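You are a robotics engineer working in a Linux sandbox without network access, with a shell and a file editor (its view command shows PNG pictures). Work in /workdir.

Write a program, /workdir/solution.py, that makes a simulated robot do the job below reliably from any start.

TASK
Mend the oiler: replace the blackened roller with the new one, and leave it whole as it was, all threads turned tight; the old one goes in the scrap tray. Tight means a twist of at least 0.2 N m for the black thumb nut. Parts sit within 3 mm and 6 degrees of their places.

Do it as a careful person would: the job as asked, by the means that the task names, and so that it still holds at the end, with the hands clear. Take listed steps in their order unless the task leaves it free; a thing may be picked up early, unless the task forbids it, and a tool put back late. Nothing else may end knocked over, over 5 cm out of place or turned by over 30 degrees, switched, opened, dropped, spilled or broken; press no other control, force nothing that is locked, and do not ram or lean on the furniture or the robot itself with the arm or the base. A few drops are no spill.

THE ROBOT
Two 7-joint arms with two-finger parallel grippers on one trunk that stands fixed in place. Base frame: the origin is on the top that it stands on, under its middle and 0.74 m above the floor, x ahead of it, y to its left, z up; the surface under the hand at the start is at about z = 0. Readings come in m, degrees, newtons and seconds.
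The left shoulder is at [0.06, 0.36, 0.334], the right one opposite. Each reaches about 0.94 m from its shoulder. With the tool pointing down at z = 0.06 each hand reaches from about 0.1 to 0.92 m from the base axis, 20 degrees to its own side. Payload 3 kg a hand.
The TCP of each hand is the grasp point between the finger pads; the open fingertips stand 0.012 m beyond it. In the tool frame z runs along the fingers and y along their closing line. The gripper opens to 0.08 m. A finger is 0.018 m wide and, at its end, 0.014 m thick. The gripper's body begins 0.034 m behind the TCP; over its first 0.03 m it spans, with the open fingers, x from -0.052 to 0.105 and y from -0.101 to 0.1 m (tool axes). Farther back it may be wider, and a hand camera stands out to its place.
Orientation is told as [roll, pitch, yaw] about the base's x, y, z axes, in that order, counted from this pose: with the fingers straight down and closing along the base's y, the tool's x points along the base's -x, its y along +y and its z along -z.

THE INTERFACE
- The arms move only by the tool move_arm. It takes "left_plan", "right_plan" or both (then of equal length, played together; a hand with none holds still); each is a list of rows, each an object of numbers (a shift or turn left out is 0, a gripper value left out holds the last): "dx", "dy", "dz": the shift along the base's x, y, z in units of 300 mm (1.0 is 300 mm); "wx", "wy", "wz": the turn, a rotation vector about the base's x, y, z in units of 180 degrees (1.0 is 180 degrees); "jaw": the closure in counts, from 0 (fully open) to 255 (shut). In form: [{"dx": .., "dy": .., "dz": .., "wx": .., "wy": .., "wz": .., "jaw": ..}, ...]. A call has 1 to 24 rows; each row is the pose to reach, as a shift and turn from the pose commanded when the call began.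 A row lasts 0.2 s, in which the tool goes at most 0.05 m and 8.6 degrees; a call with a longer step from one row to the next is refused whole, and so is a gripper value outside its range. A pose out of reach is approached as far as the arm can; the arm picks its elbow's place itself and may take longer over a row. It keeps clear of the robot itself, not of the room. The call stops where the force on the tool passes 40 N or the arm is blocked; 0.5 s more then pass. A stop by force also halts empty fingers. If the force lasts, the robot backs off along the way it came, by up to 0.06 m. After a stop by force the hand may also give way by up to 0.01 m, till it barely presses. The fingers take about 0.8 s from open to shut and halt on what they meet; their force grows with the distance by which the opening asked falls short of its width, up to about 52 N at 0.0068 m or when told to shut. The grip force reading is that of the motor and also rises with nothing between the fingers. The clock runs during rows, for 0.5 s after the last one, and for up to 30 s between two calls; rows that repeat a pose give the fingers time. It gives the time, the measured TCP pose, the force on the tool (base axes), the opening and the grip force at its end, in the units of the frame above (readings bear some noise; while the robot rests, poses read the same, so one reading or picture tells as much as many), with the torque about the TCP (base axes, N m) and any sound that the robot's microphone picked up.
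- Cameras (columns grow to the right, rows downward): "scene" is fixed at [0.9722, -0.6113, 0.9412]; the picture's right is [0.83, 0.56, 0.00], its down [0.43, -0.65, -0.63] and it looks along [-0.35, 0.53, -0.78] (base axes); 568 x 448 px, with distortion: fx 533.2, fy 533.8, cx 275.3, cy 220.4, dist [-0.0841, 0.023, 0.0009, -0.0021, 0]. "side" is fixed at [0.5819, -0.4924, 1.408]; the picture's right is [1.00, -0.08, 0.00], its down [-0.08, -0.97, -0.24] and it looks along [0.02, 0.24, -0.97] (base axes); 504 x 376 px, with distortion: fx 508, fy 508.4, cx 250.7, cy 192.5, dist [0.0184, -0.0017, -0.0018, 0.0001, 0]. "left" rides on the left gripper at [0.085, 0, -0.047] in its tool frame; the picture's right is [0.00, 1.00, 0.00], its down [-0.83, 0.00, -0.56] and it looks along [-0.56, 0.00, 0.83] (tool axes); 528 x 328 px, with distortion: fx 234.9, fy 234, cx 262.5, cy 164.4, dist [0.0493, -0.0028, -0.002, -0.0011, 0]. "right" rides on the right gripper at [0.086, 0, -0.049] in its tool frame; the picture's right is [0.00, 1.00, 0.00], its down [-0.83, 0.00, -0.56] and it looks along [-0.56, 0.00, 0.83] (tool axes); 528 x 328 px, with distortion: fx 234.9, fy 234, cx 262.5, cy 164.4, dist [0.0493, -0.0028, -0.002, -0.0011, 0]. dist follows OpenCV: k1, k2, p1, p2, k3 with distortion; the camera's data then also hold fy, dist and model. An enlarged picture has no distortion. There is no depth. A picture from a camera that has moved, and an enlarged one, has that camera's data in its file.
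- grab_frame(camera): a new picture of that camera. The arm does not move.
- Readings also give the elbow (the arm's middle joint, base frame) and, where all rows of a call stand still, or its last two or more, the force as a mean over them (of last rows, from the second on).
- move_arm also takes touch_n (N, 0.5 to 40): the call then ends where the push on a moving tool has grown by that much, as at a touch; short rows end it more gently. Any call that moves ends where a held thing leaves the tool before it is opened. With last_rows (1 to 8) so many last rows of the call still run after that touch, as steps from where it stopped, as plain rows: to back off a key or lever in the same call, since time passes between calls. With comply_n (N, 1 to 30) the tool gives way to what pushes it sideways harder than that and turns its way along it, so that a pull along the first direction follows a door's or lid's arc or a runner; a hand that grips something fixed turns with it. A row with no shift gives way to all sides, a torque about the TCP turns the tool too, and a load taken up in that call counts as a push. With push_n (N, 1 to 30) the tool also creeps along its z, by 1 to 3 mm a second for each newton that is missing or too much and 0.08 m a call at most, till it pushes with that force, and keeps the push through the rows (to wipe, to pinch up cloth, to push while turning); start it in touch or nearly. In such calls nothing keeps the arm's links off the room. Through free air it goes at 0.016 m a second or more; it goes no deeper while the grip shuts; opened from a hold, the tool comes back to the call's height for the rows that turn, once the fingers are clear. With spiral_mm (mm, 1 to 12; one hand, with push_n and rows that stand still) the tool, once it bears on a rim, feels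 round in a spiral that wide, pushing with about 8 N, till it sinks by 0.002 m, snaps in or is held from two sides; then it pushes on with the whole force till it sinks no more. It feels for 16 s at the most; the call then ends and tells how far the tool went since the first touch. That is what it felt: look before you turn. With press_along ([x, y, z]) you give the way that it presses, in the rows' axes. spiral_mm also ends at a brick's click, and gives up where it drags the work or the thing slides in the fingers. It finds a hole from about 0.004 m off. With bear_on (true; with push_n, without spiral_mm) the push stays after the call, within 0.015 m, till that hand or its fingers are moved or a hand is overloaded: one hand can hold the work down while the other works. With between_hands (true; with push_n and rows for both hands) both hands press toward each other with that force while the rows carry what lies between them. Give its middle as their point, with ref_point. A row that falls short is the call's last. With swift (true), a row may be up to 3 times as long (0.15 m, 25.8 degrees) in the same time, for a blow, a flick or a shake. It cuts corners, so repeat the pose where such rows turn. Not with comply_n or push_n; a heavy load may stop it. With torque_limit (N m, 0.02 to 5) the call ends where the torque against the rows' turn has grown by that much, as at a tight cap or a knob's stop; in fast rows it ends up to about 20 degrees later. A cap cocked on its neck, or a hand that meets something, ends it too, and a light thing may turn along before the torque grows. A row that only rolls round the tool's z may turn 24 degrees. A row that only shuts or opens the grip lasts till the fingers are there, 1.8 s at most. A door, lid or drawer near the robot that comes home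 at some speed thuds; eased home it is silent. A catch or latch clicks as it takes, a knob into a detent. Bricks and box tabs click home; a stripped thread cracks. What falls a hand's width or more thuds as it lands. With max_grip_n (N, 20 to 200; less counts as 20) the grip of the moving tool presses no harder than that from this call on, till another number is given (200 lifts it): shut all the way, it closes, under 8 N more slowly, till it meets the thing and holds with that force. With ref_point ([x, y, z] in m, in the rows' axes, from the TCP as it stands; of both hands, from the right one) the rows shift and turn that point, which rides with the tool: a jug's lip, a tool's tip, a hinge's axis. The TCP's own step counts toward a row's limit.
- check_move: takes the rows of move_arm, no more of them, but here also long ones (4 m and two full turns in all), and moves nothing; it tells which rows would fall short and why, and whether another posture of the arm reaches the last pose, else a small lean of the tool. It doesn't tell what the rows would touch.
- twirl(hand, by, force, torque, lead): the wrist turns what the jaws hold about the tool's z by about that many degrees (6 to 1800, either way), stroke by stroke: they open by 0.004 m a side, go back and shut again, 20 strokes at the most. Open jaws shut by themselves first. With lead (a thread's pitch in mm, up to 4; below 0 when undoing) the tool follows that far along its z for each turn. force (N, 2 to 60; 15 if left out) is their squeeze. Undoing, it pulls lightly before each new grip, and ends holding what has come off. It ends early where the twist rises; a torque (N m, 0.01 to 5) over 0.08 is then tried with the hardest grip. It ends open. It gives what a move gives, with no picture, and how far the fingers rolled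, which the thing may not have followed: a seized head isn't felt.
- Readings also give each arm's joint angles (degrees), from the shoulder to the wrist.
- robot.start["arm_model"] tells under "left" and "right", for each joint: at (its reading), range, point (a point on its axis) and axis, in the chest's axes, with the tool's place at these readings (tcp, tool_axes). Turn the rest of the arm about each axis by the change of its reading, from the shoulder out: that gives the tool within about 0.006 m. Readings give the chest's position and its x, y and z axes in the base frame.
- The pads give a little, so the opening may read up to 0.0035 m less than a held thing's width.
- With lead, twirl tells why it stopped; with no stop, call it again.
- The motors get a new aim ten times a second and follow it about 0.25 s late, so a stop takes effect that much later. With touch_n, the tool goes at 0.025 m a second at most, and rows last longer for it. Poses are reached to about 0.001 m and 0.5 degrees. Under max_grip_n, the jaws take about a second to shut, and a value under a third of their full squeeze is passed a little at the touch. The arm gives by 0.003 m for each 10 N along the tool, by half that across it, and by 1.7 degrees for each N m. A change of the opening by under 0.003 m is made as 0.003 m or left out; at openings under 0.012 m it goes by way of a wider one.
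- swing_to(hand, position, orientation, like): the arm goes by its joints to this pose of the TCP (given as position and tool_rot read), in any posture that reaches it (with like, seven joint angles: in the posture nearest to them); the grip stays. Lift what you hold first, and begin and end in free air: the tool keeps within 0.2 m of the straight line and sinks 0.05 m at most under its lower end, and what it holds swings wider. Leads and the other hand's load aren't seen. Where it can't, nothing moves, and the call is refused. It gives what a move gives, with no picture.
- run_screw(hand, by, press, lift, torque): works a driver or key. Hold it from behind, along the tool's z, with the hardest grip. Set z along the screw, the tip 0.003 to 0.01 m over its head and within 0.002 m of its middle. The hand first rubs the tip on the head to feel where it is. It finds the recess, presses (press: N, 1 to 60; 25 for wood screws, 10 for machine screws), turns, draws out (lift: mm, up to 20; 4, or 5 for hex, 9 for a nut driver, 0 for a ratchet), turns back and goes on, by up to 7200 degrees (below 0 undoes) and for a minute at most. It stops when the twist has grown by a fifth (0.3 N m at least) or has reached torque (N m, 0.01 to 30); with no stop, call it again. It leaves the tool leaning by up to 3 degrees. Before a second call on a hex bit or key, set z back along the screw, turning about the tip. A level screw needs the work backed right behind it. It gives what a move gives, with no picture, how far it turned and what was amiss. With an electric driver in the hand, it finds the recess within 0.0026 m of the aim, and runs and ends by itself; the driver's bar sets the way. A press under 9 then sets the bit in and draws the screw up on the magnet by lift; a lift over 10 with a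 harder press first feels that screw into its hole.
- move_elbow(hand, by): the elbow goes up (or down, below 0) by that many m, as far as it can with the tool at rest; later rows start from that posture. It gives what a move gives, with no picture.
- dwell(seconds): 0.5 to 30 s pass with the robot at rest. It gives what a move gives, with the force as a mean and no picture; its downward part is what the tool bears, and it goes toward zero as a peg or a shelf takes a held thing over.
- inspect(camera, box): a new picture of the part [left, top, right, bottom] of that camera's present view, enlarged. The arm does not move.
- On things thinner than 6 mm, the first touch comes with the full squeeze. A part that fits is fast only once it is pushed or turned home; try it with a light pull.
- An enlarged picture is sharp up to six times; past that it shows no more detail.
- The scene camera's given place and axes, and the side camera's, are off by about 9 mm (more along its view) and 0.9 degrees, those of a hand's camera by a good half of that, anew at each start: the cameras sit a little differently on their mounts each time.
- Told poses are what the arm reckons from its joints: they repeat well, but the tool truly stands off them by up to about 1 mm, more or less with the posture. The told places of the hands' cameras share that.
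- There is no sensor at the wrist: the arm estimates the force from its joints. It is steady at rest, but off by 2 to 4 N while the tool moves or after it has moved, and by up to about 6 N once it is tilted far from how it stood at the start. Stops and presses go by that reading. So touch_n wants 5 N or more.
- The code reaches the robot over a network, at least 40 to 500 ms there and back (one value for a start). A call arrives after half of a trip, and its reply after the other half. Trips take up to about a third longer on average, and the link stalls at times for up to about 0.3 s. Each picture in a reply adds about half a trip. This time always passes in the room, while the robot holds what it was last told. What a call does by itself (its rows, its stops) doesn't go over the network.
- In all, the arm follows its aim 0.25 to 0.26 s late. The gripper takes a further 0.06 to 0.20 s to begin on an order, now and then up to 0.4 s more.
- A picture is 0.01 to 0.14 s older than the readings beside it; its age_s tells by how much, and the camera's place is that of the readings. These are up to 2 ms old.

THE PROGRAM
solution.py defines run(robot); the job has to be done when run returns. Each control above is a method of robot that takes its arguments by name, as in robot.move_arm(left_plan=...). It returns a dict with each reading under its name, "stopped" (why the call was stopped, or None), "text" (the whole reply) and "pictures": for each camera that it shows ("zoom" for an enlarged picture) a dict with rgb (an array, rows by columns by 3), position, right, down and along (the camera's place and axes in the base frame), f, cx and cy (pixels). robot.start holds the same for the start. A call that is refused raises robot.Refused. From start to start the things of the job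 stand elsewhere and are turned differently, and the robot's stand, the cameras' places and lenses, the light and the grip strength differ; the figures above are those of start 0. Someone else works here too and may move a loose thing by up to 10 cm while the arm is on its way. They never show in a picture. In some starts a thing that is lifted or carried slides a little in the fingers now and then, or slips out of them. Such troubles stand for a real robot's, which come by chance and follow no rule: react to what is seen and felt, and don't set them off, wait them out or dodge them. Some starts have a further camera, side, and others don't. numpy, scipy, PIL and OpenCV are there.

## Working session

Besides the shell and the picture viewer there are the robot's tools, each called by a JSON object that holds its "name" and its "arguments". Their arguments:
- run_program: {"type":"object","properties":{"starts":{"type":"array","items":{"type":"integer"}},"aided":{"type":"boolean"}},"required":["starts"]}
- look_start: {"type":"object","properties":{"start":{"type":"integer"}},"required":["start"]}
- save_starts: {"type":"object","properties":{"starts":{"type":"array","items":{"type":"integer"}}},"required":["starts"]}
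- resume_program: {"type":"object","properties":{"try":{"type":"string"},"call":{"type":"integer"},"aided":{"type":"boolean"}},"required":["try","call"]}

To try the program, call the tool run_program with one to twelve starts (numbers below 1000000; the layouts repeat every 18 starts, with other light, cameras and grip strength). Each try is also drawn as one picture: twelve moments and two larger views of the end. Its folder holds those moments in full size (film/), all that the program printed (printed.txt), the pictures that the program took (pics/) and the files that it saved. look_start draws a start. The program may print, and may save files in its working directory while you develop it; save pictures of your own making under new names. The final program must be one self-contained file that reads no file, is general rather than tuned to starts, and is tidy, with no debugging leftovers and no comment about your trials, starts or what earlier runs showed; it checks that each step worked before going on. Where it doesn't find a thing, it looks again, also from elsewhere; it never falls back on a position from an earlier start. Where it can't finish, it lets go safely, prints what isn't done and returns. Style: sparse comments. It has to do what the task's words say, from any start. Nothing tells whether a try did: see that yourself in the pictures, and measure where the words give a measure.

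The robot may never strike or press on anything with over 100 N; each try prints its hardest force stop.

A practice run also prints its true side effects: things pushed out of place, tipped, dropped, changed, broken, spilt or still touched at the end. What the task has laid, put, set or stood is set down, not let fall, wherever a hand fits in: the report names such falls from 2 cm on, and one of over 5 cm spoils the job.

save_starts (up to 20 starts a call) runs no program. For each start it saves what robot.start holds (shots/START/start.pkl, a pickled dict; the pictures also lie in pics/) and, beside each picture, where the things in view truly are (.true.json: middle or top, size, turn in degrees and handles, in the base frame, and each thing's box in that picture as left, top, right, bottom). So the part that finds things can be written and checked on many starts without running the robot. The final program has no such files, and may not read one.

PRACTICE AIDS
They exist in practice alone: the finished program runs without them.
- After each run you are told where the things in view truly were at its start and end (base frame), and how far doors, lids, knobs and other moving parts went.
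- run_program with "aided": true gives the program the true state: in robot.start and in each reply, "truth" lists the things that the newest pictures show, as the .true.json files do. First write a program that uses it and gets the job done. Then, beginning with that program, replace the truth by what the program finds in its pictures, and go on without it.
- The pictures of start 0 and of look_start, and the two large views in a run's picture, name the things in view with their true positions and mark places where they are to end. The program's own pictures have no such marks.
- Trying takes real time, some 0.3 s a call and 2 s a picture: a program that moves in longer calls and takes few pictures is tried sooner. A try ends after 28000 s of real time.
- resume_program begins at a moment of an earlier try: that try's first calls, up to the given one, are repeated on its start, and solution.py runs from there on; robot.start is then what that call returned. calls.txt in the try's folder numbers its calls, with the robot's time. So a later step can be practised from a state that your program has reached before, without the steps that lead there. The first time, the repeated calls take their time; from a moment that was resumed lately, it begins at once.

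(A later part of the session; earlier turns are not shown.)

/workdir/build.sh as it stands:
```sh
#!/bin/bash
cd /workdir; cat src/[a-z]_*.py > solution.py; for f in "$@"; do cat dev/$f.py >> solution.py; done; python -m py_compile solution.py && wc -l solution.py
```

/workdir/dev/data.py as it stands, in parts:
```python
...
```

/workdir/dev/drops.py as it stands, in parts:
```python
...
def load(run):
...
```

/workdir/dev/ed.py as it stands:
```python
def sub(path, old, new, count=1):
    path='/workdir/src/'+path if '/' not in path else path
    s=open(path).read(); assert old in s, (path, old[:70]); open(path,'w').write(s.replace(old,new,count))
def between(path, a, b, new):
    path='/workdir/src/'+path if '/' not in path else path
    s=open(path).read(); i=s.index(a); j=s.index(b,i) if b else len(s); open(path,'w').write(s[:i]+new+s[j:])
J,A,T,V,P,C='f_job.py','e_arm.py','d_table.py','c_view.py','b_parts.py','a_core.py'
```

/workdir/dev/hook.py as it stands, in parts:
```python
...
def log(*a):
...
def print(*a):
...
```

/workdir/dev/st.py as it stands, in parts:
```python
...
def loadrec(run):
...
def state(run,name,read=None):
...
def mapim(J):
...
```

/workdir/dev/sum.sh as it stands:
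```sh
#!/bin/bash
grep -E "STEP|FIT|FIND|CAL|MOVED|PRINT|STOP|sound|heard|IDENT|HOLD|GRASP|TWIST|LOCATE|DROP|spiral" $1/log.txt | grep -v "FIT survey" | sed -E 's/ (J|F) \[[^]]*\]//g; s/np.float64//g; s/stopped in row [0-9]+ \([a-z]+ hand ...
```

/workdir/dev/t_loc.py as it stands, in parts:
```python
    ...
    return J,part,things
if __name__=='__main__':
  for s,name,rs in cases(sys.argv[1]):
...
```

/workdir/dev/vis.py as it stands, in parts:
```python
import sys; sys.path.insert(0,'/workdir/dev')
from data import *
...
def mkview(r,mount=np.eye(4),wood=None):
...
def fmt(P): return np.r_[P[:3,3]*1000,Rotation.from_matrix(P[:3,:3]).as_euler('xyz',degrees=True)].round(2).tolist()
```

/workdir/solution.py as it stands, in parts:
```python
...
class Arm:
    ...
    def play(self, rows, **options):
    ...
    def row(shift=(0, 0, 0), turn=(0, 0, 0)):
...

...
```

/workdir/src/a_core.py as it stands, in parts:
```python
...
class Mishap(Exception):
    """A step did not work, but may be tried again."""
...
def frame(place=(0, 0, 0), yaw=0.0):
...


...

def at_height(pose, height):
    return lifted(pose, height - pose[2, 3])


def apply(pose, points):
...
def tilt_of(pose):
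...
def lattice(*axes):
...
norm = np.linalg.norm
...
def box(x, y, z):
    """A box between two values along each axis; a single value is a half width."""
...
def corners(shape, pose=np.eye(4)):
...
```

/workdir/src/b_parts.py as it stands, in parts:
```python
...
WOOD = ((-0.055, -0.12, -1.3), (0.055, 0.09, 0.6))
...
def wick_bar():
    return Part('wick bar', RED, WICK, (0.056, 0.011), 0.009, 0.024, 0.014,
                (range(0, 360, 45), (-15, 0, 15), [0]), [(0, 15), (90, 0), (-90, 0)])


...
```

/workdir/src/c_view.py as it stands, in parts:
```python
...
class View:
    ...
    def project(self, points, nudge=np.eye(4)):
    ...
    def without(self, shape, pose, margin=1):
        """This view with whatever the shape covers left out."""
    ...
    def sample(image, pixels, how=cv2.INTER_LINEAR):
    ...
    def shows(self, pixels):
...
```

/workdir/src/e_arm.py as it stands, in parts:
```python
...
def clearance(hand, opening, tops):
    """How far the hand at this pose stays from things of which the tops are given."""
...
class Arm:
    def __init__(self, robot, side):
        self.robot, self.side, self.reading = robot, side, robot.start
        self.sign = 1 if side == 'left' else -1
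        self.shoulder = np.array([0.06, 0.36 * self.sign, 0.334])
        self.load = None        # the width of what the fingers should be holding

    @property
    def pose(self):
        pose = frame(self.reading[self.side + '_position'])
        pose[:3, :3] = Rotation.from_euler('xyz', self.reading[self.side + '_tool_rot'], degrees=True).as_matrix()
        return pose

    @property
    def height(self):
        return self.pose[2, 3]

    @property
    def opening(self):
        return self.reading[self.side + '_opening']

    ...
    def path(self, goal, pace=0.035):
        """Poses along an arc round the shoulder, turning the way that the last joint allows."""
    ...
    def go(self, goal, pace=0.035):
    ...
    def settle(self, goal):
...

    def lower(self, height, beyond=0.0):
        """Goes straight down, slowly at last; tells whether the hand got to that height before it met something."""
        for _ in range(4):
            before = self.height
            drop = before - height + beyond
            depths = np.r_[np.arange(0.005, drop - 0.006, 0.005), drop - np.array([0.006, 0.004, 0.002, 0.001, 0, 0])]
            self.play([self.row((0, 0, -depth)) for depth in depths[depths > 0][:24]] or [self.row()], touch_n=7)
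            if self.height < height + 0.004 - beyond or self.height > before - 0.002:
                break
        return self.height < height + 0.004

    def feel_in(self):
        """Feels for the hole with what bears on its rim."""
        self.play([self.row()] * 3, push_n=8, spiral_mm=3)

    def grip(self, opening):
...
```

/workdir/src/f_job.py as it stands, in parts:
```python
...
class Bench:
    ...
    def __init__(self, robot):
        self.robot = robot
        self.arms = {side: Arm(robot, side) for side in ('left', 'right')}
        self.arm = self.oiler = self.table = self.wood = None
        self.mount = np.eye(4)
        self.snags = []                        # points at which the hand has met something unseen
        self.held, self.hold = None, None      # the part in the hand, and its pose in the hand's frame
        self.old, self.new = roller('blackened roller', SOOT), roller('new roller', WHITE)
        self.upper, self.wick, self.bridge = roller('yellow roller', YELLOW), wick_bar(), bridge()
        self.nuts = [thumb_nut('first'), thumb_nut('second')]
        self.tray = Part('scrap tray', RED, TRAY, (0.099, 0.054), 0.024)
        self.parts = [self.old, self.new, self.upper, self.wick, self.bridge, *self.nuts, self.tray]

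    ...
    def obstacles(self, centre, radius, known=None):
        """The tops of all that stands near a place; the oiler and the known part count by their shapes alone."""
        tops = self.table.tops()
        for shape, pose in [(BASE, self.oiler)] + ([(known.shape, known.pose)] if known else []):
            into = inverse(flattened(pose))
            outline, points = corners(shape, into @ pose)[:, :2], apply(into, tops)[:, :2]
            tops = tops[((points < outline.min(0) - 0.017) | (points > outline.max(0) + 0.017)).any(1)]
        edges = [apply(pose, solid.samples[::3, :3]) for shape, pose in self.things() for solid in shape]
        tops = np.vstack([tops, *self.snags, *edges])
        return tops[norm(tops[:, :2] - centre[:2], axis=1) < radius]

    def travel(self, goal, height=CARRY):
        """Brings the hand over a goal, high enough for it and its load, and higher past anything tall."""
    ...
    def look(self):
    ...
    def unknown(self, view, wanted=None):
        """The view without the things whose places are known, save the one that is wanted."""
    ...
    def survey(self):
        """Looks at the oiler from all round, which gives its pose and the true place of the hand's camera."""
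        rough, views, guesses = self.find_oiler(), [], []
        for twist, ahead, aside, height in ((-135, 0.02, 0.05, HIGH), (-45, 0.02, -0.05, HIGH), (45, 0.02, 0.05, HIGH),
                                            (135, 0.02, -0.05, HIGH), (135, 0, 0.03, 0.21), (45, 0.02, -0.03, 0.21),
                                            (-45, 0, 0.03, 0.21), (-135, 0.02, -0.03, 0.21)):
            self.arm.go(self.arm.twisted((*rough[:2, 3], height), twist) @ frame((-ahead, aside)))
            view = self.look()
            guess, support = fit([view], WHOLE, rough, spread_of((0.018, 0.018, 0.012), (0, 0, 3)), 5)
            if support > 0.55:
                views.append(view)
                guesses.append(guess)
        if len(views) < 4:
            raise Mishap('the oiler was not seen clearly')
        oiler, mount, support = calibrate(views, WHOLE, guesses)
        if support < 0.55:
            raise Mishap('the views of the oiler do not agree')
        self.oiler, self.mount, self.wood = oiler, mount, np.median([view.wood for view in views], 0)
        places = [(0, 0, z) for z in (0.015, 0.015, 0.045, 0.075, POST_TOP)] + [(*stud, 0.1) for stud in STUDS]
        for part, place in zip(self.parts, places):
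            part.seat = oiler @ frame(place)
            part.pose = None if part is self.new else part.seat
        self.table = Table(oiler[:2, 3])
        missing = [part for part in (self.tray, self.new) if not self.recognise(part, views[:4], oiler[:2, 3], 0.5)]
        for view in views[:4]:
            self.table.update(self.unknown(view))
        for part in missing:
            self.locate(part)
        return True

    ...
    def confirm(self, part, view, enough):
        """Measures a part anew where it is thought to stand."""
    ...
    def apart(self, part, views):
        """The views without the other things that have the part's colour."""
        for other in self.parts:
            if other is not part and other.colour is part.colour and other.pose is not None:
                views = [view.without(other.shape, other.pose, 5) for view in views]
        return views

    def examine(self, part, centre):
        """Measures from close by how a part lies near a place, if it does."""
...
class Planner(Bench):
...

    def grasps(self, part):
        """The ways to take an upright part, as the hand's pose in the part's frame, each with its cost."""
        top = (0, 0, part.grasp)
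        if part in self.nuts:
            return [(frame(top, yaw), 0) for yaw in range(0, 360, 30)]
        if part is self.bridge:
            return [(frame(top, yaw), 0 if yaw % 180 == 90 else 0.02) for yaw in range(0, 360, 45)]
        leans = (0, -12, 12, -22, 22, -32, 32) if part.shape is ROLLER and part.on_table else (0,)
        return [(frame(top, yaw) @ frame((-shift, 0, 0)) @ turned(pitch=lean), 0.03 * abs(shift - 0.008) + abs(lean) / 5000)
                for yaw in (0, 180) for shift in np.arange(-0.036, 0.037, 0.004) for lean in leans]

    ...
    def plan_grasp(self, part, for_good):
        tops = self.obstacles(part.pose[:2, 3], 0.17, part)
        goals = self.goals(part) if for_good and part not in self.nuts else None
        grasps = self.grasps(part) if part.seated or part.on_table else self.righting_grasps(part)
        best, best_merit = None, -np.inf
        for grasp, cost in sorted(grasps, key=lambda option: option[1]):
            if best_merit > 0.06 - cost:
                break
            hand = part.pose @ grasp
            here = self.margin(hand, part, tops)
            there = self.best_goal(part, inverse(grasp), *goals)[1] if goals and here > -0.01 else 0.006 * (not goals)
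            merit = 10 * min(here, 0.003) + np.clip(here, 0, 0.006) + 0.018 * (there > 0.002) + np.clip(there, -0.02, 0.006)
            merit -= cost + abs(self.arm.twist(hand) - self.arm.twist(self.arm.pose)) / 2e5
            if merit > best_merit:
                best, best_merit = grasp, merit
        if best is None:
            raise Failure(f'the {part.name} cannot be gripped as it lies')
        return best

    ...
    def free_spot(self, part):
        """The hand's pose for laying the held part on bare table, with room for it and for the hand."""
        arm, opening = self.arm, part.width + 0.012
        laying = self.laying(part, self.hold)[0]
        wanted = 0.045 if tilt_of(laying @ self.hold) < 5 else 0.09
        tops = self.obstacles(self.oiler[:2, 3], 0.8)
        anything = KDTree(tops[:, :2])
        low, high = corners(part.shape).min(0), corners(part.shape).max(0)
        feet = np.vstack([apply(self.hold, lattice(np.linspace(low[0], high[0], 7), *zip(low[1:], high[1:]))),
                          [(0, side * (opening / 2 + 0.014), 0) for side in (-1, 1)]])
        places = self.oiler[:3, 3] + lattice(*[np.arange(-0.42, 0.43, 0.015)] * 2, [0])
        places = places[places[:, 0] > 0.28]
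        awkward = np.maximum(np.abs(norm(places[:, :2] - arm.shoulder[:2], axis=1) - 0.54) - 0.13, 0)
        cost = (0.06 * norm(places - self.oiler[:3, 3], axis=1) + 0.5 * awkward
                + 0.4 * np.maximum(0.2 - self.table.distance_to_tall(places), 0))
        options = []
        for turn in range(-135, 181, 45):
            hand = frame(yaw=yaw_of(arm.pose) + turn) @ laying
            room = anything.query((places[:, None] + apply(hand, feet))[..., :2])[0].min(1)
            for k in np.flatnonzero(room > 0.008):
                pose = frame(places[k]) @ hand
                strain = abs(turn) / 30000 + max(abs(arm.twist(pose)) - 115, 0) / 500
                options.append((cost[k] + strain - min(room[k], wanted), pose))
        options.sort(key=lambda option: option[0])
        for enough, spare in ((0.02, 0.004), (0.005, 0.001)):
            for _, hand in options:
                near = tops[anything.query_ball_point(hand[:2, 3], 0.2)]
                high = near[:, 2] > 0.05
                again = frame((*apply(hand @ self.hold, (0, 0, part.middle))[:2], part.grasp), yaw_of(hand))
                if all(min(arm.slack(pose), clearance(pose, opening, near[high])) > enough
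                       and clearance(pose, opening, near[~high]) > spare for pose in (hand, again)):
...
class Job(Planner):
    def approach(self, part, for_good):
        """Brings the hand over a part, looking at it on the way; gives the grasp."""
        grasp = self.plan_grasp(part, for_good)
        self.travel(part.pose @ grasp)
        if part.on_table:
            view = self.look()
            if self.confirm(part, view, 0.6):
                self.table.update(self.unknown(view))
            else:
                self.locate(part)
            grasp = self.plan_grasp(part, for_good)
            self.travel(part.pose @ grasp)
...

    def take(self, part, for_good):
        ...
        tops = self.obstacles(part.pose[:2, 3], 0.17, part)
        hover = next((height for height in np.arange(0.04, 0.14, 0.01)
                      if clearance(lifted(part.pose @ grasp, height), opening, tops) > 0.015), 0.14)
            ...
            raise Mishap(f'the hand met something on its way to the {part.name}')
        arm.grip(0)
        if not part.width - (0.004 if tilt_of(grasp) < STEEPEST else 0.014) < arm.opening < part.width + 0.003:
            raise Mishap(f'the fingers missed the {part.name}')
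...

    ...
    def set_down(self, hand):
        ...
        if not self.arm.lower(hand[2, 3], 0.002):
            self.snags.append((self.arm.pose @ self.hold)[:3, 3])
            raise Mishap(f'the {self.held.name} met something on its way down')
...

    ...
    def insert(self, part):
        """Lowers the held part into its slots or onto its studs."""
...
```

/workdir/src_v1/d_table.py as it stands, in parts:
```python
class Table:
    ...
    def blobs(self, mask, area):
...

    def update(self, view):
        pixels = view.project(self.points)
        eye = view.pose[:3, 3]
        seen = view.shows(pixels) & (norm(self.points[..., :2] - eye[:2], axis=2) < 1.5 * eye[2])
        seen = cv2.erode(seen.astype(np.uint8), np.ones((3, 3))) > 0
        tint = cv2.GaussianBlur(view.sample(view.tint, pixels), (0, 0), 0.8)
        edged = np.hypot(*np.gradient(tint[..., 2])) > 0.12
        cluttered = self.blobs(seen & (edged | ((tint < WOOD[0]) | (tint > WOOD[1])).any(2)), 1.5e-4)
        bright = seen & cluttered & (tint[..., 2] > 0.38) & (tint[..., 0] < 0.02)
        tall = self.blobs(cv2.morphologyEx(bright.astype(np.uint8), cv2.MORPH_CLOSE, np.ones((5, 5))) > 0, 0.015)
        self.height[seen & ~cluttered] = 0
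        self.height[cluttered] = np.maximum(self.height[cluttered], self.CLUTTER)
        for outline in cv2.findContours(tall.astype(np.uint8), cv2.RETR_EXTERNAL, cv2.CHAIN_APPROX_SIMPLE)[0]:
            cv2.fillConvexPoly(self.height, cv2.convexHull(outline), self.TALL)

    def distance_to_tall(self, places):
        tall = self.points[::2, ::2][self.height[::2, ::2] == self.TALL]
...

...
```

```bash
cd /workdir; dev/sum.sh runs/018_start100 230 | tail -40; grep -E "^(8[0-9]|9[0-9]) " runs/018_start100/log.txt | cut -c1-330
```

```text
   CAL [500.4, -144.9, 0.0, 0.0, 0.0, -0.1] [1.8, -0.4, -4.8, -0.1, -0.3, 0.2] 0.75
   FIND scrap tray [([764.9, -31.5, -0.8], 0.72), ([501.1, -161.6, 0.4], 0.39)] err [-0.1, -1.5, -0.8] -0.1 true [0.765, -0.03, 0.015] 0
   FIND scrap tray [([766.4, -9.6, 0.6], 0.43), ([518.8, -132.4, 0.2], 0.31)] err [2.5, -20.3, 0.6] -10.8 true [0.765, -0.03, 0.015] 0
   FIND scrap tray [([498.2, -133.3, -0.2], 0.37), ([717.7, -18.7, -0.4], 0.36)] err [-263.5, -111.6, -0.2] -1.8 true [0.765, -0.03, 0.015] 0
   FIND scrap tray [([465.8, -161.3, -0.1], 0.4)] err [-298.5, -132.9, -0.1] -0.3 true [0.765, -0.03, 0.015] 0
   FIND new roller [([608.8, -247.9, -0.1], 0.91), ([289.2, -171.4, -0.2], 0.48), ([385.7, -452.0, 1.1], 0.43)] err [0.8, 0.1, -0.1] 0.3 true [0.608, -0.248, 0.015] 0
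   FIND new roller [([609.1, -247.4, -0.4], 0.87), ([343.8, 112.1, -0.1], 0.53), ([414.0, 129.0, 0.1], 0.49)] err [1.1, 0.5, -0.4] 0.1 true [0.608, -0.248, 0.015] 0
   FIND new roller [([234.7, 121.9, 1.9], 0.5), ([47.3, -284.2, 0.3], 0.48), ([145.2, -11.7, -0.4], 0.45)] err [500.2, 161.3, 1.9] -67.6 true [0.608, -0.248, 0.015] 0
   FIND new roller [([607.9, -246.6, 2.7], 0.92), ([51.8, 3.1, -0.7], 0.47), ([437.2, -453.5, 0.8], 0.42)] err [0.0, 1.4, 2.7] 0.4 true [0.608, -0.248, 0.015] 0
STEP 0 first thumb nut take_off call 22
50 132.0 take_off>park>travel>go [0.4618, -0.222, 0.1647] [-0.3, 0.0, 138.7] Tz -0.11 op 0.0 31.7 STOP  the held thing left the tool
PRINT Trying again: the part slipped out of the fingers
LOCATE first thumb nut call 51
   IDENT first thumb nut 0.75 [446.2, -247.4, 14.2, 174.3, -0.2, -126.8] tilt 174 err [-1.1, 0.1, -0.2] -28.8 true [0.445, -0.248, 0.007] 180
   GRASP first thumb nut [-0.1, -1.4, -4.8, 180.0, 25.0, -32.2] hand [445.4, -246.9, 19.1, 5.6, -27.8, 82.9]
   HOLD first thumb nut [1.0, 1.1, -1.3, 0.3, 3.3, 5.3] err [1.6, -1.4, 0.2] -45.0 true [0.429, -0.308, 0.166] 107
LOCATE first thumb nut call 73
   IDENT first thumb nut 0.77 [438.8, -313.0, 12.7, -72.3, 86.1, 106.3] tilt 89 err [-0.8, -0.2, 0.3] 17.3 true [0.432, -0.313, 0.012] 90
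   GRASP first thumb nut [-4.0, -0.3, 9.1, 0.0, 75.0, -176.3] hand [429.8, -312.8, 16.8, 0.0, -13.8, -1.4]
89 238.7 take_off>pick>take>lift>rise>go [0.4301, -0.3117, 0.1003] [0.2, -13.6, -1.3] Tz -0.11 op 0.0235 40.9 STOP  the arm was blocked (arm near the robot's body)
PRINT Trying again:  the arm was blocked (arm near the robot's body)
90 240.0 recover>rise>go [0.4303, -0.3106, 0.1056] [0.2, -13.7, -1.4] Tz 0.12 op 0.0235 40.7 STOP  the arm was blocked (arm near the robot's body)
PRINT Trying again:  the arm was blocked (arm near the robot's body)
   HOLD first thumb nut [1.3, -0.3, 0.1, -0.0, -0.8, -0.2] err [-1.0, -0.4, -1.2] 12.7 true [0.391, -0.295, 0.161] 31
LOCATE first thumb nut call 97
   IDENT first thumb nut 0.79 [396.9, -293.6, 1.0, -7.4, 1.1, -117.9] tilt 7 err [-1.1, -0.0, 1.0] 78.1 true [0.397, -0.295, 0.007] 0
STEP 1 second thumb nut take_off call 106
   HOLD second thumb nut [0.4, -0.0, 0.5, 0.0, 0.0, 0.0] err [0.8, -0.4, 0.7] 17.2 true [0.485, -0.295, 0.157] 0
134 372.0 take_off>park>set_down>lower [0.486, -0.2948, 0.0147] [0.1, 0.1, 69.7] Tz -0.07 op 0.0235 40.8 STOP  touch
STEP 2 bridge take_off call 136
   GRASP bridge [0.0, 0.0, 32.0, 0.0, 0.0, 90.0] hand [500.4, -144.9, 124.0, 0.0, 0.0, 89.9]
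   HOLD bridge [0.5, -0.1, 1.1, -0.1, 0.5, 0.0] err [0.5, 0.3, 1.0] -0.1 true [0.545, 0.005, 0.156] 0
149 400.2 take_off>park>set_down>lower [0.5457, 0.0054, 0.0319] [0.2, 0.1, 135.0] Tz -0.03 op 0.0278 41.2 STOP  touch
80 LOOK locate>examine>circle>look
81 209.9 locate>examine>circle>travel>go [0.435, -0.3084, 0.2104] [-0.1, 0.2, -172.1] F [0.4, 0.4, -1.9] Tz -0.31 op 0.0328 0.0 J [33, -20, -27, 158, -14, 40, -170] 
82 LOOK locate>examine>circle>look
83 224.8 take_off>pick>take>approach>travel>go [0.431, -0.3124, 0.1745] [0.0, -11.2, 36.4] F [-0.3, -0.4, 0.7] Tz 0.0 op 0.0328 0.0 J [14, -16, -7, 166, 11, 20, -40] 
84 226.9 take_off>pick>take>approach>travel>go [0.4299, -0.3132, 0.1653] [0.0, -13.9, -1.6] F [0.4, 1.0, -0.8] Tz -0.16 op 0.0328 0.0 J [-4, -14, 13, 169, 4, 11, 8] 
85 228.5 take_off>pick>take>grip [0.4299, -0.3132, 0.1653] [0.0, -13.9, -1.5] F [0.4, 1.2, -0.8] Tz -0.17 op 0.0357 0.3 J [-4, -14, 13, 169, 4, 11, 8] 
86 231.3 take_off>pick>take>go [0.4301, -0.3128, 0.0566] [0.1, -13.9, -1.5] F [0.0, 1.5, -0.7] Tz -0.14 op 0.0357 0.0 J [-37, 18, 29, 152, -104, 7, 95] 
87 234.6 take_off>pick>take>lower [0.4302, -0.313, 0.0171] [0.1, -13.9, -1.5] F [-0.3, 0.1, -0.5] Tz 0.04 op 0.0357 0.1 J [-38, 28, 31, 148, -117, 12, 105] 
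88 236.1 take_off>pick>take>grip [0.4302, -0.313, 0.0171] [0.1, -13.9, -1.5] F [-0.1, -0.2, -0.3] Tz 0.04 op 0.0235 40.5 J [-38, 28, 31, 148, -117, 12, 105] 
89 238.7 take_off>pick>take>lift>rise>go [0.4301, -0.3117, 0.1003] [0.2, -13.6, -1.3] F [0.8, 0.1, -1.7] Tz -0.11 op 0.0235 40.9 J [-66, 9, 59, 160, -76, 6, 68] STOP stopped in row 6 (right hand): the arm was blocked (arm near the robot's body); the commanded pose is now the measured one
90 240.0 recover>rise>go [0.4303, -0.3106, 0.1056] [0.2, -13.7, -1.4] F [0.2, 0.3, -1.8] Tz 0.12 op 0.0235 40.7 J [-69, 7, 63, 161, -69, 5, 63] STOP stopped in row 1 (right hand): the arm was blocked (arm near the robot's body); the commanded pose is now the measured one
91 242.0 recover>rise>go [0.4307, -0.3113, 0.1654] [0.3, -13.5, -1.4] F [1.0, 0.4, -2.5] Tz -0.22 op 0.0235 41.0 J [-117, 27, 112, 164, -63, 26, 54] 
92 245.4 take_off>park>travel>go [0.3943, -0.2944, 0.165] [-0.4, 45.0, -1.5] F [1.0, -0.2, -0.8] Tz -0.21 op 0.0235 40.9 J [-67, 33, 75, 134, -18, 84, 30] 
93 LOOK take_off>park>check_hold>look
94 247.8 take_off>park>set_down>go [0.3955, -0.2949, 0.0603] [0.6, 45.6, -0.9] F [1.2, -0.3, -0.6] Tz -0.23 op 0.0235 41.3 J [-54, 45, 57, 132, -28, 74, 33] 
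95 251.4 take_off>park>set_down>lower [0.3964, -0.2951, 0.0149] [0.4, 45.7, -1.1] F [0.1, 0.4, 4.2] Tz -0.18 op 0.0235 41.0 J [-49, 50, 51, 130, -33, 71, 35] 
96 253.2 take_off>park>set_down>let_go>grip [0.3965, -0.2951, 0.015] [0.6, 45.6, -1.0] F [0.9, 0.7, 0.6] Tz -0.16 op 0.0333 0.0 J [-49, 50, 51, 130, -33, 71, 34] 
97 255.8 take_off>park>set_down>let_go>rise>go [0.3961, -0.2949, 0.1635] [0.6, 45.5, -1.0] F [0.7, -0.6, -1.1] Tz -0.33 op 0.0333 0.0 J [-66, 33, 74, 134, -17, 84, 29] 
98 257.5 locate>examine>circle>travel>rise>go [0.3961, -0.2948, 0.2098] [0.6, 45.5, -1.0] F [0.8, 0.1, -1.2] Tz -0.22 op 0.0333 0.0 J [-74, 29, 83, 133, -13, 90, 27] 
99 261.6 locate>examine>circle>travel>go [0.4137, -0.2926, 0.21] [-0.2, 0.3, -79.5] F [-0.7, 0.6, -1.2] Tz 0.02 op 0.0333 0.0 J [-133, 26, 140, 160, -24, 43, 108] 
```

```bash
cd /workdir; sed -n 105,175p runs/017_start100/calls.txt | tr '\n' ';'; python - <<'E'
import json,cv2,numpy as np
ims=[]
for n in (118,124,131,138,145,151,158,165,180):
    j=json.load(open(f'runs/017_start100/pics/{n:03d}_right.json')); print(n,j['position'],j['along'])
    ims.append(cv2.imread(f'runs/017_start100/pics/{n:03d}_right.png'))
cv2.imwrite('/tmp/a.png',np.vstack([np.hstack(ims[i:i+3]) for i in (0,3,6)]))
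E
```

```text
105 269.5 s move_arm;106 271.7 s move_arm;107 273.6 s move_arm;108 274.0 s grab_frame;109 276.1 s move_arm;110 278.6 s move_arm;111 279.9 s move_arm;112 282.1 s move_arm;113 284.0 s move_arm;114 284.4 s grab_frame;115 286.5 s move_arm;116 289.0 s move_arm;117 290.2 s move_arm;118 292.5 s move_arm;119 294.4 s move_arm;120 294.7 s grab_frame;121 296.9 s move_arm;122 299.3 s move_arm;123 300.6 s move_arm;124 302.9 s move_arm;125 304.8 s move_arm;126 305.1 s grab_frame;127 307.2 s move_arm;128 309.7 s move_arm;129 310.9 s move_arm;130 313.2 s move_arm;131 317.1 s move_arm;132 317.5 s grab_frame;133 319.7 s move_arm;134 323.3 s move_arm;135 325.2 s move_arm;136 327.7 s move_arm;137 330.8 s move_arm;138 331.9 s move_arm;139 333.3 s move_arm;140 334.6 s move_arm;141 335.8 s move_arm;142 339.1 s move_arm;143 340.5 s move_arm;144 342.4 s move_arm;145 346.2 s move_arm;146 346.6 s grab_frame;147 348.6 s move_arm;148 352.3 s move_arm;149 353.5 s move_arm;150 356.2 s move_arm;151 359.7 s move_arm;152 361.1 s move_arm;153 362.6 s move_arm;154 363.8 s move_arm;155 365.1 s move_arm;156 368.4 s move_arm;157 369.6 s move_arm;158 371.9 s move_arm;159 374.6 s move_arm;160 375.0 s grab_frame;161 377.1 s move_arm;162 380.9 s move_arm;163 382.1 s move_arm;164 384.8 s move_arm;165 387.1 s move_arm;166 388.7 s move_arm;167 390.4 s move_arm;168 391.7 s move_arm;169 395.7 s move_arm;170 397.2 s move_arm;171 399.6 s move_arm;172 401.3 s move_arm;173 404.9 s move_arm;174 405.3 s grab_frame;175 409.5 s move_arm;118 [0.4103, -0.3403, 0.2152] [0.3927, 0.3952, -0.8304]
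124 [0.4108, -0.34, 0.2157] [0.3941, 0.3835, -0.8353]
131 [0.4093, -0.3395, 0.2148] [0.4067, 0.387, -0.8276]
138 [0.4098, -0.3398, 0.2143] [0.4068, 0.3871, -0.8275]
145 [0.4093, -0.3396, 0.2147] [0.4123, 0.3826, -0.8268]
151 [0.4088, -0.3403, 0.2141] [0.4128, 0.3853, -0.8253]
158 [0.4097, -0.3405, 0.214] [0.4177, 0.3849, -0.823]
165 [0.6802, -0.248, 0.2138] [0.3838, -0.4176, -0.8237]
180 [0.4853, -0.0806, 0.2139] [0.002, 0.5604, -0.8282]
```

```bash
cd /workdir; ./build.sh; cat >> solution.py <<'E'

def run(robot):
    arm = Arm(robot, 'right')
    def show(t): print(t, arm.reading['right_position'], arm.reading['right_tool_rot'], arm.reading['right_ft_force'], arm.reading['right_joint angles'], arm.reading['right_elbow'], arm.reading['stopped'])
    show('start')
    for _ in range(2):
        arm.play([arm.row((0, 0, -d)) for d in np.arange(0.005, 0.04, 0.005)], touch_n=7); show('lower')
    print(arm.reading['text'][:900])
    robot.grab_frame(camera='scene')
E
```

```text
1290 solution.py
```

{"name": "resume_program", "arguments": {"try": "runs/017_start100", "call": 115, "aided": true}}

```text
start 100: the program ran to its end; ended at 291 s after 3 calls; force stops 0; side effects: wj oiler bridge is still touched; picture: runs/019_start100/film.png
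truly, at the start (base frame, m): new roller middle [0.608, -0.248, 0.015], turned -175.0 degrees; yellow upper roller middle [0.5, -0.145, 0.06], turned 0.0 degrees; oiler bridge middle [0.5, -0.145, 0.115], turned 0.0 degrees; black thumb nut middle [0.443, -0.163, 0.107], turned 0.0 degrees; black thumb nut middle [0.557, -0.127, 0.107], turned 0.0 degrees; blackened roller middle [0.5, -0.145, 0.03], turned 0.0 degrees; scrap tray top [0.765, -0.03, 0.004], turned 0.0 degrees; oiler leaflet middle [0.422, 0.22, 0.133], turned 14.0 degrees; scrap tray middle [0.765, -0.03, 0.015], turned 0.0 degrees; wooden roller rest middle [0.74, -0.16, 0.016], turned 0.0 degrees
truly, at the end (base frame, m): new roller middle [0.608, -0.248, 0.015], turned -175.0 degrees; yellow upper roller middle [0.5, -0.145, 0.06], turned 0.0 degrees; oiler bridge middle [0.47, -0.28, 0.037], turned -45.0 degrees; black thumb nut middle [0.471, -0.279, 0.007], turned 136.0 degrees; black thumb nut middle [0.575, 0.005, 0.007], turned -84.0 degrees; blackened roller middle [0.5, -0.145, 0.03], turned 0.0 degrees; scrap tray top [0.765, -0.03, 0.004], turned 0.0 degrees; wooden roller rest middle [0.74, -0.16, 0.016], turned 0.0 degrees; grey parts tray middle [0.235, -0.075, 0.008], turned 0.0 degrees; scrap tray middle [0.765, -0.03, 0.015], turned 0.0 degrees
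start [0.4701, -0.2798, 0.0752] [-1.5, 0.0, 45.2] [-1.2, -0.4, -3.9] [-30.1, 14.8, 35.3, 151.3, -32.4, 18.2, -9.9] [0.2101, -0.392, 0.6219] None
lower [0.4705, -0.2802, 0.0458] [-1.5, 0.0, 45.2] [0.1, -1.5, -2.6] [-23.6, 20.3, 27.0, 149.0, -41.8, 15.4, -2.7] [0.2391, -0.397, 0.6051] stopped in row 8 (right hand): the force on the tool changed by as much as was asked; the commanded pose now lies on the row's line, as far along as the tool got
lower [0.4706, -0.28, 0.0458] [-1.5, 0.0, 45.2] [0.6, -1.0, -1.8] [-23.5, 20.3, 26.9, 149.0, -41.8, 15.4, -2.7] [0.2391, -0.397, 0.6051] stopped in row 2 (right hand): the force on the tool changed by as much as was asked; the commanded pose now lies on the row's line, as far along as the tool got
clock: 290.2
left_position: [0.3804, 0.4996, 0.4499]
left_tool_rot: [-0.1, 0.0, -0.1]
left_ft_force: [-1.2, -1.3, -1.1]
left_ft_torque: [0.13, -0.15, -0.1]
left_opening: 0.08
left_finger_force: 0.1
left_joint angles: [0.3, -40.5, -17.6, 136.6, -11.4, 82.7, -11.9]
left_elbow: [-0.0851, 0.3861, 0.625]
right_position: [0.4706, -0.28, 0.0458]
right_tool_rot: [-1.5, 0.0, 45.2]
right_ft_force: [0.6, -1.0, -1.8]
right_ft_torque: [0.13, -0.13, -0.07]
right_opening: 0.0278
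right_finger_force: 40.8
right_joint angles: [-23.5, 20.3, 26.9, 149.0, -41.8, 15.4, -2.7]
right_elbow: [0.2391, -0.397, 0.6051]
right joints allow a turn about the tool's z of: [200.0, -220.0]
chest position: [-0.0002, -0.0001, 0.334]
chest axes: [[1.0, 0.0, 0.0], [0.0, 1.0, 0.0], [0.0, 0.0, 1.0]]
stopped in row 2 (right hand): the force on the tool changed by as much as was asked; the commanded pose now lies on the row's line
```

```bash
cd /workdir; cat > /tmp/e1.py <<'E'
import sys; sys.path.insert(0,'/workdir/dev')
from ed import *
# lower along a line
between(A,"    def lower(self","    def feel_in",'''    def lower(self, height, beyond=0.0, up=(0, 0, 1)):
        """Goes down along a line, slowly at last; tells whether the hand got to that height before it met something."""
        way = -np.divide(up, up[2])
        for _ in range(4):
            before = self.height
            drop = before - height + beyond
            depths = np.r_[np.arange(0.005, drop - 0.006, 0.005), drop - np.array([0.006, 0.004, 0.002, 0.001, 0, 0])]
            self.play([self.row(way * depth) for depth in depths[depths > 0][:24]] or [self.row()], touch_n=7)
            if self.height < height + 0.004 - beyond or self.height > before - 0.002 or self.force > 9:
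                break
        return self.height < height + 0.004

''')
sub(A,'''    @property
    def torque(self):''','''    @property
    def force(self):
        return norm(self.reading[self.side + '_ft_force'])

    @property
    def torque(self):''')
sub(C,'''def at_height(''','''def backed(pose, by):
    return pose @ frame((0, 0, by))


def at_height(''')
between(J,"        hover = next((height","        arm.grip(0)\n",'''        hover = next((gap for gap in np.arange(0.04, 0.14, 0.01)
                      if clearance(backed(part.pose @ grasp, gap), opening, tops) > 0.015), 0.14)
        arm.go(backed(part.pose @ grasp, hover))
        if part.on_table and not self.confirm(part, self.look(), 0.45):
            raise Mishap(f'the {part.name} has been moved')
        hand = part.pose @ grasp
        arm.settle(backed(hand, hover))
        if not arm.lower(hand[2, 3], up=hand[:3, 2]):
            self.snags.append(hand)
            arm.go(backed(hand, hover))
            raise Mishap(f'the hand met something on its way to the {part.name}')
''')
sub(J,'''        self.travel(part.pose @ grasp)
        if part.on_table:''','''        self.travel(backed(part.pose @ grasp, 0.08))
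        if part.on_table:''')
sub(J,'''            self.travel(part.pose @ grasp)
        return grasp''','''            self.travel(backed(part.pose @ grasp, 0.08))
        return grasp''')
sub(J,"# points at which the hand has met something unseen","# poses on the way to which the hand has met something unseen")
sub(J,"np.vstack([tops, *self.snags, *edges])","np.vstack([tops, *edges])")
sub(J,'''    def grasps(self, part):''','''    def snag_cost(self, hand):
        marks = ((0, 0.03, 0), (0, -0.03, 0), (0, 0, 0.05))
        return sum(0.03 * np.exp(-(norm(apply(hand, marks) - apply(snag, marks), axis=1).mean() / 0.025) ** 2)
                   for snag in self.snags)

    def grasps(self, part):''')
sub(J,"merit -= cost + abs(","merit -= cost + self.snag_cost(hand) + abs(")
sub(J,"self.snags.append((self.arm.pose @ self.hold)[:3, 3])","self.snags.append(hand)")
sub(J,'''        feet = np.vstack([apply(self.hold, lattice(np.linspace(low[0], high[0], 7), *zip(low[1:], high[1:]))),
''','''        feet = np.vstack([apply(self.hold, lattice(*map(np.linspace, low, high, (9, 4, 2)))),
''')
sub(J,"options.append((cost[k] + strain - min(room[k], wanted), pose))","options.append((cost[k] + strain + self.snag_cost(pose) - min(room[k], wanted) - 2 * min(room[k], 0.03), pose))")
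# tall only from the survey
between(T,"    def update(self, view):","    def distance_to_tall",'''    def update(self, view):
        pixels = view.project(self.points)
        eye = view.pose[:3, 3]
        seen = view.shows(pixels) & (norm(self.points[..., :2] - eye[:2], axis=2) < 1.5 * eye[2])
        seen = cv2.erode(seen.astype(np.uint8), np.ones((3, 3))) > 0
        tint = cv2.GaussianBlur(view.sample(view.tint, pixels), (0, 0), 0.8)
        edged = np.hypot(*np.gradient(tint[..., 2])) > 0.12
        cluttered = self.blobs(seen & (edged | ((tint < WOOD[0]) | (tint > WOOD[1])).any(2)), 1.5e-4)
        bright = seen & cluttered & (tint[..., 2] > 0.38) & (tint[..., 0] < 0.02)
        tall = self.blobs(cv2.morphologyEx(bright.astype(np.uint8), cv2.MORPH_CLOSE, np.ones((5, 5))) > 0, 0.015)
        self.height[seen & ~cluttered] = 0
        self.height[cluttered] = np.maximum(self.height[cluttered], self.CLUTTER)
        for outline in cv2.findContours(tall.astype(np.uint8), cv2.RETR_EXTERNAL, cv2.CHAIN_APPROX_SIMPLE)[0]:
            cv2.fillConvexPoly(self.height, cv2.convexHull(outline), self.TALL)

''')
E
python /tmp/e1.py; ./build.sh; cat dev/vis.py | head -30; ls runs | tr '\n' ' '
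```

```text
1305 solution.py
import sys; sys.path.insert(0,'/workdir/dev')
from data import *
import glob as _g
for _f in sorted(_g.glob('/workdir/src/[a-z]_*.py')): exec(compile(open(_f).read(),_f,'exec'))
def hand_of(read,h):
    P=frame(read[h+'_position']); P[:3,:3]=Rotation.from_euler('xyz',read[h+'_tool_rot'],degrees=True).as_matrix(); return P
def mkview(r,mount=np.eye(4),wood=None):
    v=View(r['pic'],mount,wood); h=r['hand']; v.hand=hand_of(r['read'],h); return v.without(fingers(r['read'][h+'_opening']),v.hand)
def draw(v,items,S=2,crop=None):
    im=cv2.resize(v.rgb*(0.6+0.4*v.usable[...,None]),None,fx=S,fy=S,interpolation=cv2.INTER_CUBIC).clip(0,255).astype(np.uint8); allp=[]
    for shape,pose in items:
        p,_=contour(shape,apply(inverse(pose),v.pose[:3,3]),1); q=((v.project(apply(pose,p))+0.5)*S-0.5).round().astype(int); allp.append(q)
        for u,w in q:
            if 0<=u<im.shape[1] and 0<=w<im.shape[0]: im[w,u]=(0,255,0); im[w,max(u-1,0)]=(0,255,0)
    if crop:
        c=np.vstack(allp); c=(c.min(0).clip(0)+np.minimum(c.max(0),im.shape[1::-1]))//2; x=int(np.clip(c[0]-crop[0]//2,0,max(0,im.shape[1]-crop[0]))); y=int(np.clip(c[1]-crop[1]//2,0,max(0,im.shape[0]-crop[1])))
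        im=im[y:y+crop[1],x:x+crop[0]]
    return im
def true_of(R,name):
    return next(t for r in R for t in r['truth'] if t['name']==name and 'centre' in t)
def fmt(P): return np.r_[P[:3,3]*1000,Rotation.from_matrix(P[:3,:3]).as_euler('xyz',degrees=True)].round(2).tolist()
002_start0 003_start0 004_start0 005_start0 006_start0 007_start0 008_start0 009_start0 009_start1 009_start2 009_start3 009_start4 009_start5 009_start6 009_start7 009_start8 010_start10 010_start11 010_start12 010_start13 010_start14 010_start15 010_start16 010_start17 010_start19 010_start21 010_start9 011_start0 011_start3 011_start7 012_start0 012_start3 013_start20 013_start22 013_start24 013_start25 013_start26 013_start27 013_start29 013_start30 013_start31 013_start32 013_start33 013_start37 014_start38 014_start39 014_start40 014_start41 014_start42 014_start43 014_start44 014_start45 014_start46 014_start47 014_start50 014_start55 015_start24 015_start26 015_start3 015_start37 016_start56 016_start57 016_start58 016_start59 016_start60 016_start61 016_start62 016_start63 017_start100 017_start101 018_start100 019_start100 
```

```bash
cd /workdir; cat > /tmp/m.py <<'E'
import sys; sys.path.insert(0,'/workdir/dev')
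from st import *
import glob,os
ims=[]
for run in sorted(glob.glob('runs/01[45]_start*'))+sorted(glob.glob('runs/016_start*')):
    if not os.path.exists(run+'/state0.pkl'): continue
    try: J=state(run,'state0'); im=mapim(J)
    except Exception as e:
        S=pickle.load(open(run+'/state0.pkl','rb')); h=S['height'].astype(float); im=np.dstack([np.where(h>0.2,255,np.where(h>0,110,30))]*3).astype(np.uint8)[::-1,::-1].copy()
    im=cv2.resize(im,(260,260),interpolation=cv2.INTER_AREA); cv2.putText(im,run[5:],(3,12),0,0.4,(0,255,0),1); ims.append(im)
while len(ims)%6: ims.append(ims[0]*0)
cv2.imwrite('/tmp/a.png',np.vstack([np.hstack(ims[i:i+6]) for i in range(0,len(ims),6)]))
E
python /tmp/m.py
```

```text
(no output)
```

View /tmp/a.png

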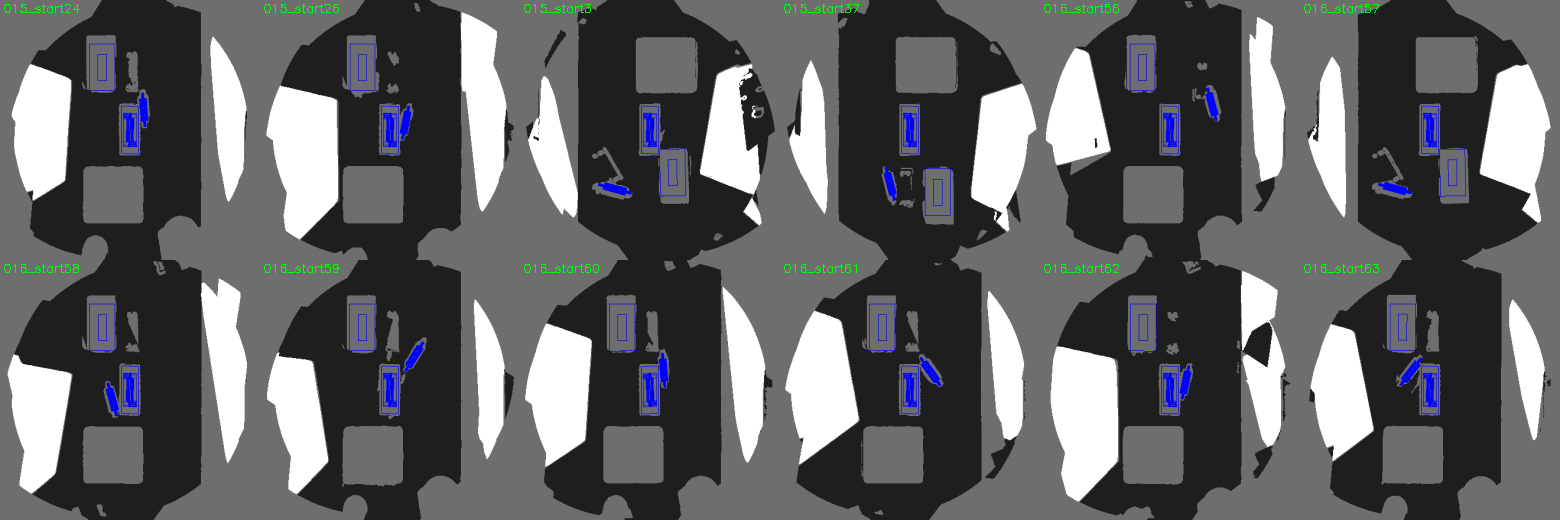

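```bash
cd /workdir; grep -l MOVED runs/*/log.txt | head -20; grep -h MOVED runs/*/log.txt | head; cat > /tmp/e2.py <<'E'
import sys; sys.path.insert(0,'/workdir/dev')
from ed import *
between(T,"    def update(self, view):","    def distance_to_tall",'''    def update(self, view, overview=False):
        """Enters what a view shows; only an overview tells what is tall, that is, large and white."""
        pixels = view.project(self.points)
        eye = view.pose[:3, 3]
        seen = view.shows(pixels) & (norm(self.points[..., :2] - eye[:2], axis=2) < 1.5 * eye[2])
        seen = (cv2.erode(seen.astype(np.uint8), np.ones((3, 3))) > 0) & (overview | (self.height < self.TALL))
        tint = cv2.GaussianBlur(view.sample(view.tint, pixels), (0, 0), 0.8)
        edged = np.hypot(*np.gradient(tint[..., 2])) > 0.12
        cluttered = self.blobs(seen & (edged | ((tint < WOOD[0]) | (tint > WOOD[1])).any(2)), 1.5e-4)
        self.height[seen & ~cluttered] = 0
        self.height[cluttered] = np.maximum(self.height[cluttered], self.CLUTTER)
        if overview:
            white = (cluttered & (tint[..., 2] > 0.38) & (tint[..., 0] < 0.02)).astype(np.uint8)
            tall = self.blobs(cv2.morphologyEx(white, cv2.MORPH_CLOSE, np.ones((5, 5))) > 0, 0.015)
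            for outline in cv2.findContours(tall.astype(np.uint8), cv2.RETR_EXTERNAL, cv2.CHAIN_APPROX_SIMPLE)[0]:
                cv2.fillConvexPoly(self.height, cv2.convexHull(outline), self.TALL)

''')
sub(J,'''        for view in views[:4]:
            self.table.update(self.unknown(view))''','''        for view in views[:4]:
            self.table.update(self.unknown(view), overview=True)''')
sub(P,"(range(0, 360, 45), (-15, 0, 15), [0])","(range(0, 360, 45), range(-45, 46, 15), [0])")
sub(J,'''                views = [view.without(other.shape, other.pose, 5) for view in views]''','''                points = corners(other.shape)
                hull = box(*zip(points.min(0), points.max(0)))
                views = [view.without([hull], other.pose, 7) for view in views]''')
E
python /tmp/e2.py; ./build.sh; cat dev/t_six.py; dev/sum.sh runs/016_start59 170 | tail -22
```

```text
runs/012_start3/log.txt
runs/016_start59/log.txt
runs/016_start62/log.txt
   MOVED oiler leaflet [0.608, -0.196, 0.133] [0.604, -0.202, 0.133]
   MOVED oiler leaflet [0.604, -0.202, 0.133] [0.686, -0.188, 0.133]
   MOVED scrap tray [0.765, -0.03, 0.015] [0.763, -0.021, 0.015]
   MOVED wooden roller rest [0.79, -0.16, 0.016] [0.796, -0.16, 0.016]
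1309 solution.py
import sys,time; sys.path.insert(0,'/workdir/dev')
from drops import *
ims=[]
for s,name,rs in cases(sys.argv[1]):
    t=rs[0]['target']; r=rs[0]
    if len(rs)<8: continue
    parts=[roller('blackened roller',SOOT),roller('new roller',WHITE),roller('yellow roller',YELLOW),wick_bar(),bridge(),thumb_nut('first'),thumb_nut('second')]
    part=next(p for p in parts if p.name==name)
    things=[(FRAME,r['oiler'])]+[(p.shape,r['poses'][p.name]) for p in parts if p is not part]
    V=[mkview(r,r['mount'],r['wood']).behind(things) for r in rs[4:]]; t0=time.time()
    P=list(patches(V,part.colour,part.patch,np.arange(0.005,0.135,0.005),np.array(t['centre'][:2])+0.01,0.04,1))
    if not P: print(s,name,'none'); continue
    p,q=identify(V,part,likely_poses(V,part,P[0][0]),things)
    c=apply(p,(0,0,t['size'][2]/2))
    print(f"{s} {name[:6]} t{t['tilt']:3d} z{t['centre'][2]*1000:3.0f} -> tilt {tilt_of(p):3.0f} q {q:.2f} err {((c-t['centre'])*1000).round(1)} ov {overlap(corners(part.shape,p),things)*1000:.1f}", round(time.time()-t0,1),flush=True)
PRINT Trying again: the part slipped out of the fingers
LOCATE bridge call 137
   IDENT bridge 0.76 [516.1, -24.3, 1.0, 0.5, 0.0, 174.0] tilt 0 err [0.0, -0.9, 1.0] 0.0 true [0.516, -0.025, 0.023] 0
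STEP 3 wick bar take_off call 146
   GRASP wick bar [-8.0, 0.0, 14.0, 0.0, 0.0, 0.0] hand [492.0, -144.3, 89.0, 0.0, 0.0, -0.2]
DROPPED wick bar row 3
PRINT Trying again: the part slipped out of the fingers
LOCATE wick bar call 155
   IDENT wick bar 0.28 [513.5, -89.6, 34.6, -31.1, 6.3, 143.7] tilt 32 err [-1.4, -0.3, -3.8] 9.7 true [0.508, -0.093, 0.044] 63
   IDENT wick bar 0.39 [661.4, -42.8, 19.4, -15.0, 19.9, 75.5] tilt 25 err [90.3, -132.9, -21.4] -58.5 true [0.508, -0.093, 0.044] 63
   IDENT wick bar 0.41 [499.8, -143.5, 75.7, 6.4, 2.0, 0.8] tilt 7 err [-10.0, -46.6, 44.3] 46.8 true [0.508, -0.093, 0.044] 63
   IDENT wick bar 0.49 [512.5, -92.6, 40.1, -23.3, 32.0, 135.4] tilt 39 err [-0.5, -1.2, 1.7] 1.4 true [0.508, -0.093, 0.044] 63
   IDENT wick bar 0.38 [500.0, -152.2, 67.7, -22.2, 0.0, 0.2] tilt 22 err [-8.2, -63.7, 7.0] 46.2 true [0.508, -0.093, 0.044] 63
   IDENT wick bar 0.43 [500.2, -145.4, 76.9, -0.9, 1.8, 1.4] tilt 2 err [-10.1, -52.7, 39.2] 47.4 true [0.508, -0.093, 0.044] 63
   IDENT wick bar 0.49 [512.6, -92.8, 39.5, -23.3, 31.7, 135.2] tilt 39 err [-0.3, -0.9, 1.1] 1.2 true [0.508, -0.093, 0.044] 63
   IDENT wick bar 0.81 [735.3, -66.8, 22.9, 99.0, -1.0, 0.1] tilt 99 err [226.9, -29.0, -13.9] 46.1 true [0.508, -0.093, 0.044] 63
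   GRASP wick bar [0.1, 5.7, 8.1, 90.0, 0.0, 180.0] hand [735.3, -75.7, 27.3, -9.0, 1.0, -179.9]
PRINT Trying again: the fingers missed the wick bar
LOCATE wick bar call 256
   MOVED scrap tray [0.765, -0.03, 0.015] [0.763, -0.021, 0.015]
   IDENT wick bar 0.83 [776.4, 28.3, 37.8, 130.1, 0.6, 1.2] tilt 130 err [270.9, -77.1, -78.8] 47.2 true [0.508, -0.093, 0.044] 63
PRINT Stopped, as the wick bar cannot be gripped as it lies. Not done: take off the wick bar, take off the yellow roller, scrap the blackened roller, put in the new rolle
```

```bash
cd /workdir; cat > dev/t_ex.py <<'E'
import sys,time,glob,os,re; sys.path.insert(0,'/workdir/dev')
from st import *
def cases(run):
    R=loadrec(run)
    for m in re.finditer(r'LOCATE (.*) call (\d+)',open(run+'/log.txt').read()):
        name,n=m.group(1),int(m.group(2))
        rs=[r for r in R if r['n']>n and 'examine' in r['tag']][:4]
        if len(rs)==4 and rs[0]['n']<n+8: yield name,n,rs
def truth_for(rs,name,near):
    key={'yellow roller':'yellow upper','wick bar':'wick'}.get(name,'nut' if 'nut' in name else name)
    ts=[t for r in rs for t in r['truth'] or [] if key in t['name'] and 'centre' in t]
    return min(ts,key=lambda t:norm(np.subtract(t['centre'][:2],near[:2]))) if ts else None
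if __name__=='__main__':
  want=sys.argv[1]
  for run in sys.argv[2:]:
    for name,n,rs in cases(run):
        if want not in name and want!=str(n): continue
        J=state(run,f'stateL{n}'); part=next(p for p in J.parts if p.name==name)
        J.circle=lambda *a:[mkview(r,J.mount,J.wood) for r in rs]; J.table.update=lambda *a:None
        out={}; _id=identify
        def identify(*a):
            out['r']=_id(*a); return out['r']
        t0=time.time(); J.examine(part,part.pose[:2,3]); identify=_id
        p,q=out['r']; t=truth_for(rs,name,p[:,3])
        if t is None: print(run,n,name,'no truth',round(q,2)); continue
        c=apply(p,(0,0,t['size'][2]/2))
        print(f"{run[5:]} {n} {name[:6]} t{t['tilt']:3d} z{t['centre'][2]*1000:3.0f} -> tilt {tilt_of(p):3.0f} q {q:.2f} err {((c-t['centre'])*1000).round(1)} {np.round(fmt(p)[3:])}", round(time.time()-t0,1),flush=True)
E
python dev/t_ex.py wick runs/016_start* 2>&1 | tail -20
```

```text
Traceback (most recent call last):
  File "/workdir/dev/t_ex.py", line 24, in <module>
    p,q=out['r']; t=truth_for(rs,name,p[:,3])
        ~~~^^^^^
KeyError: 'r'
```

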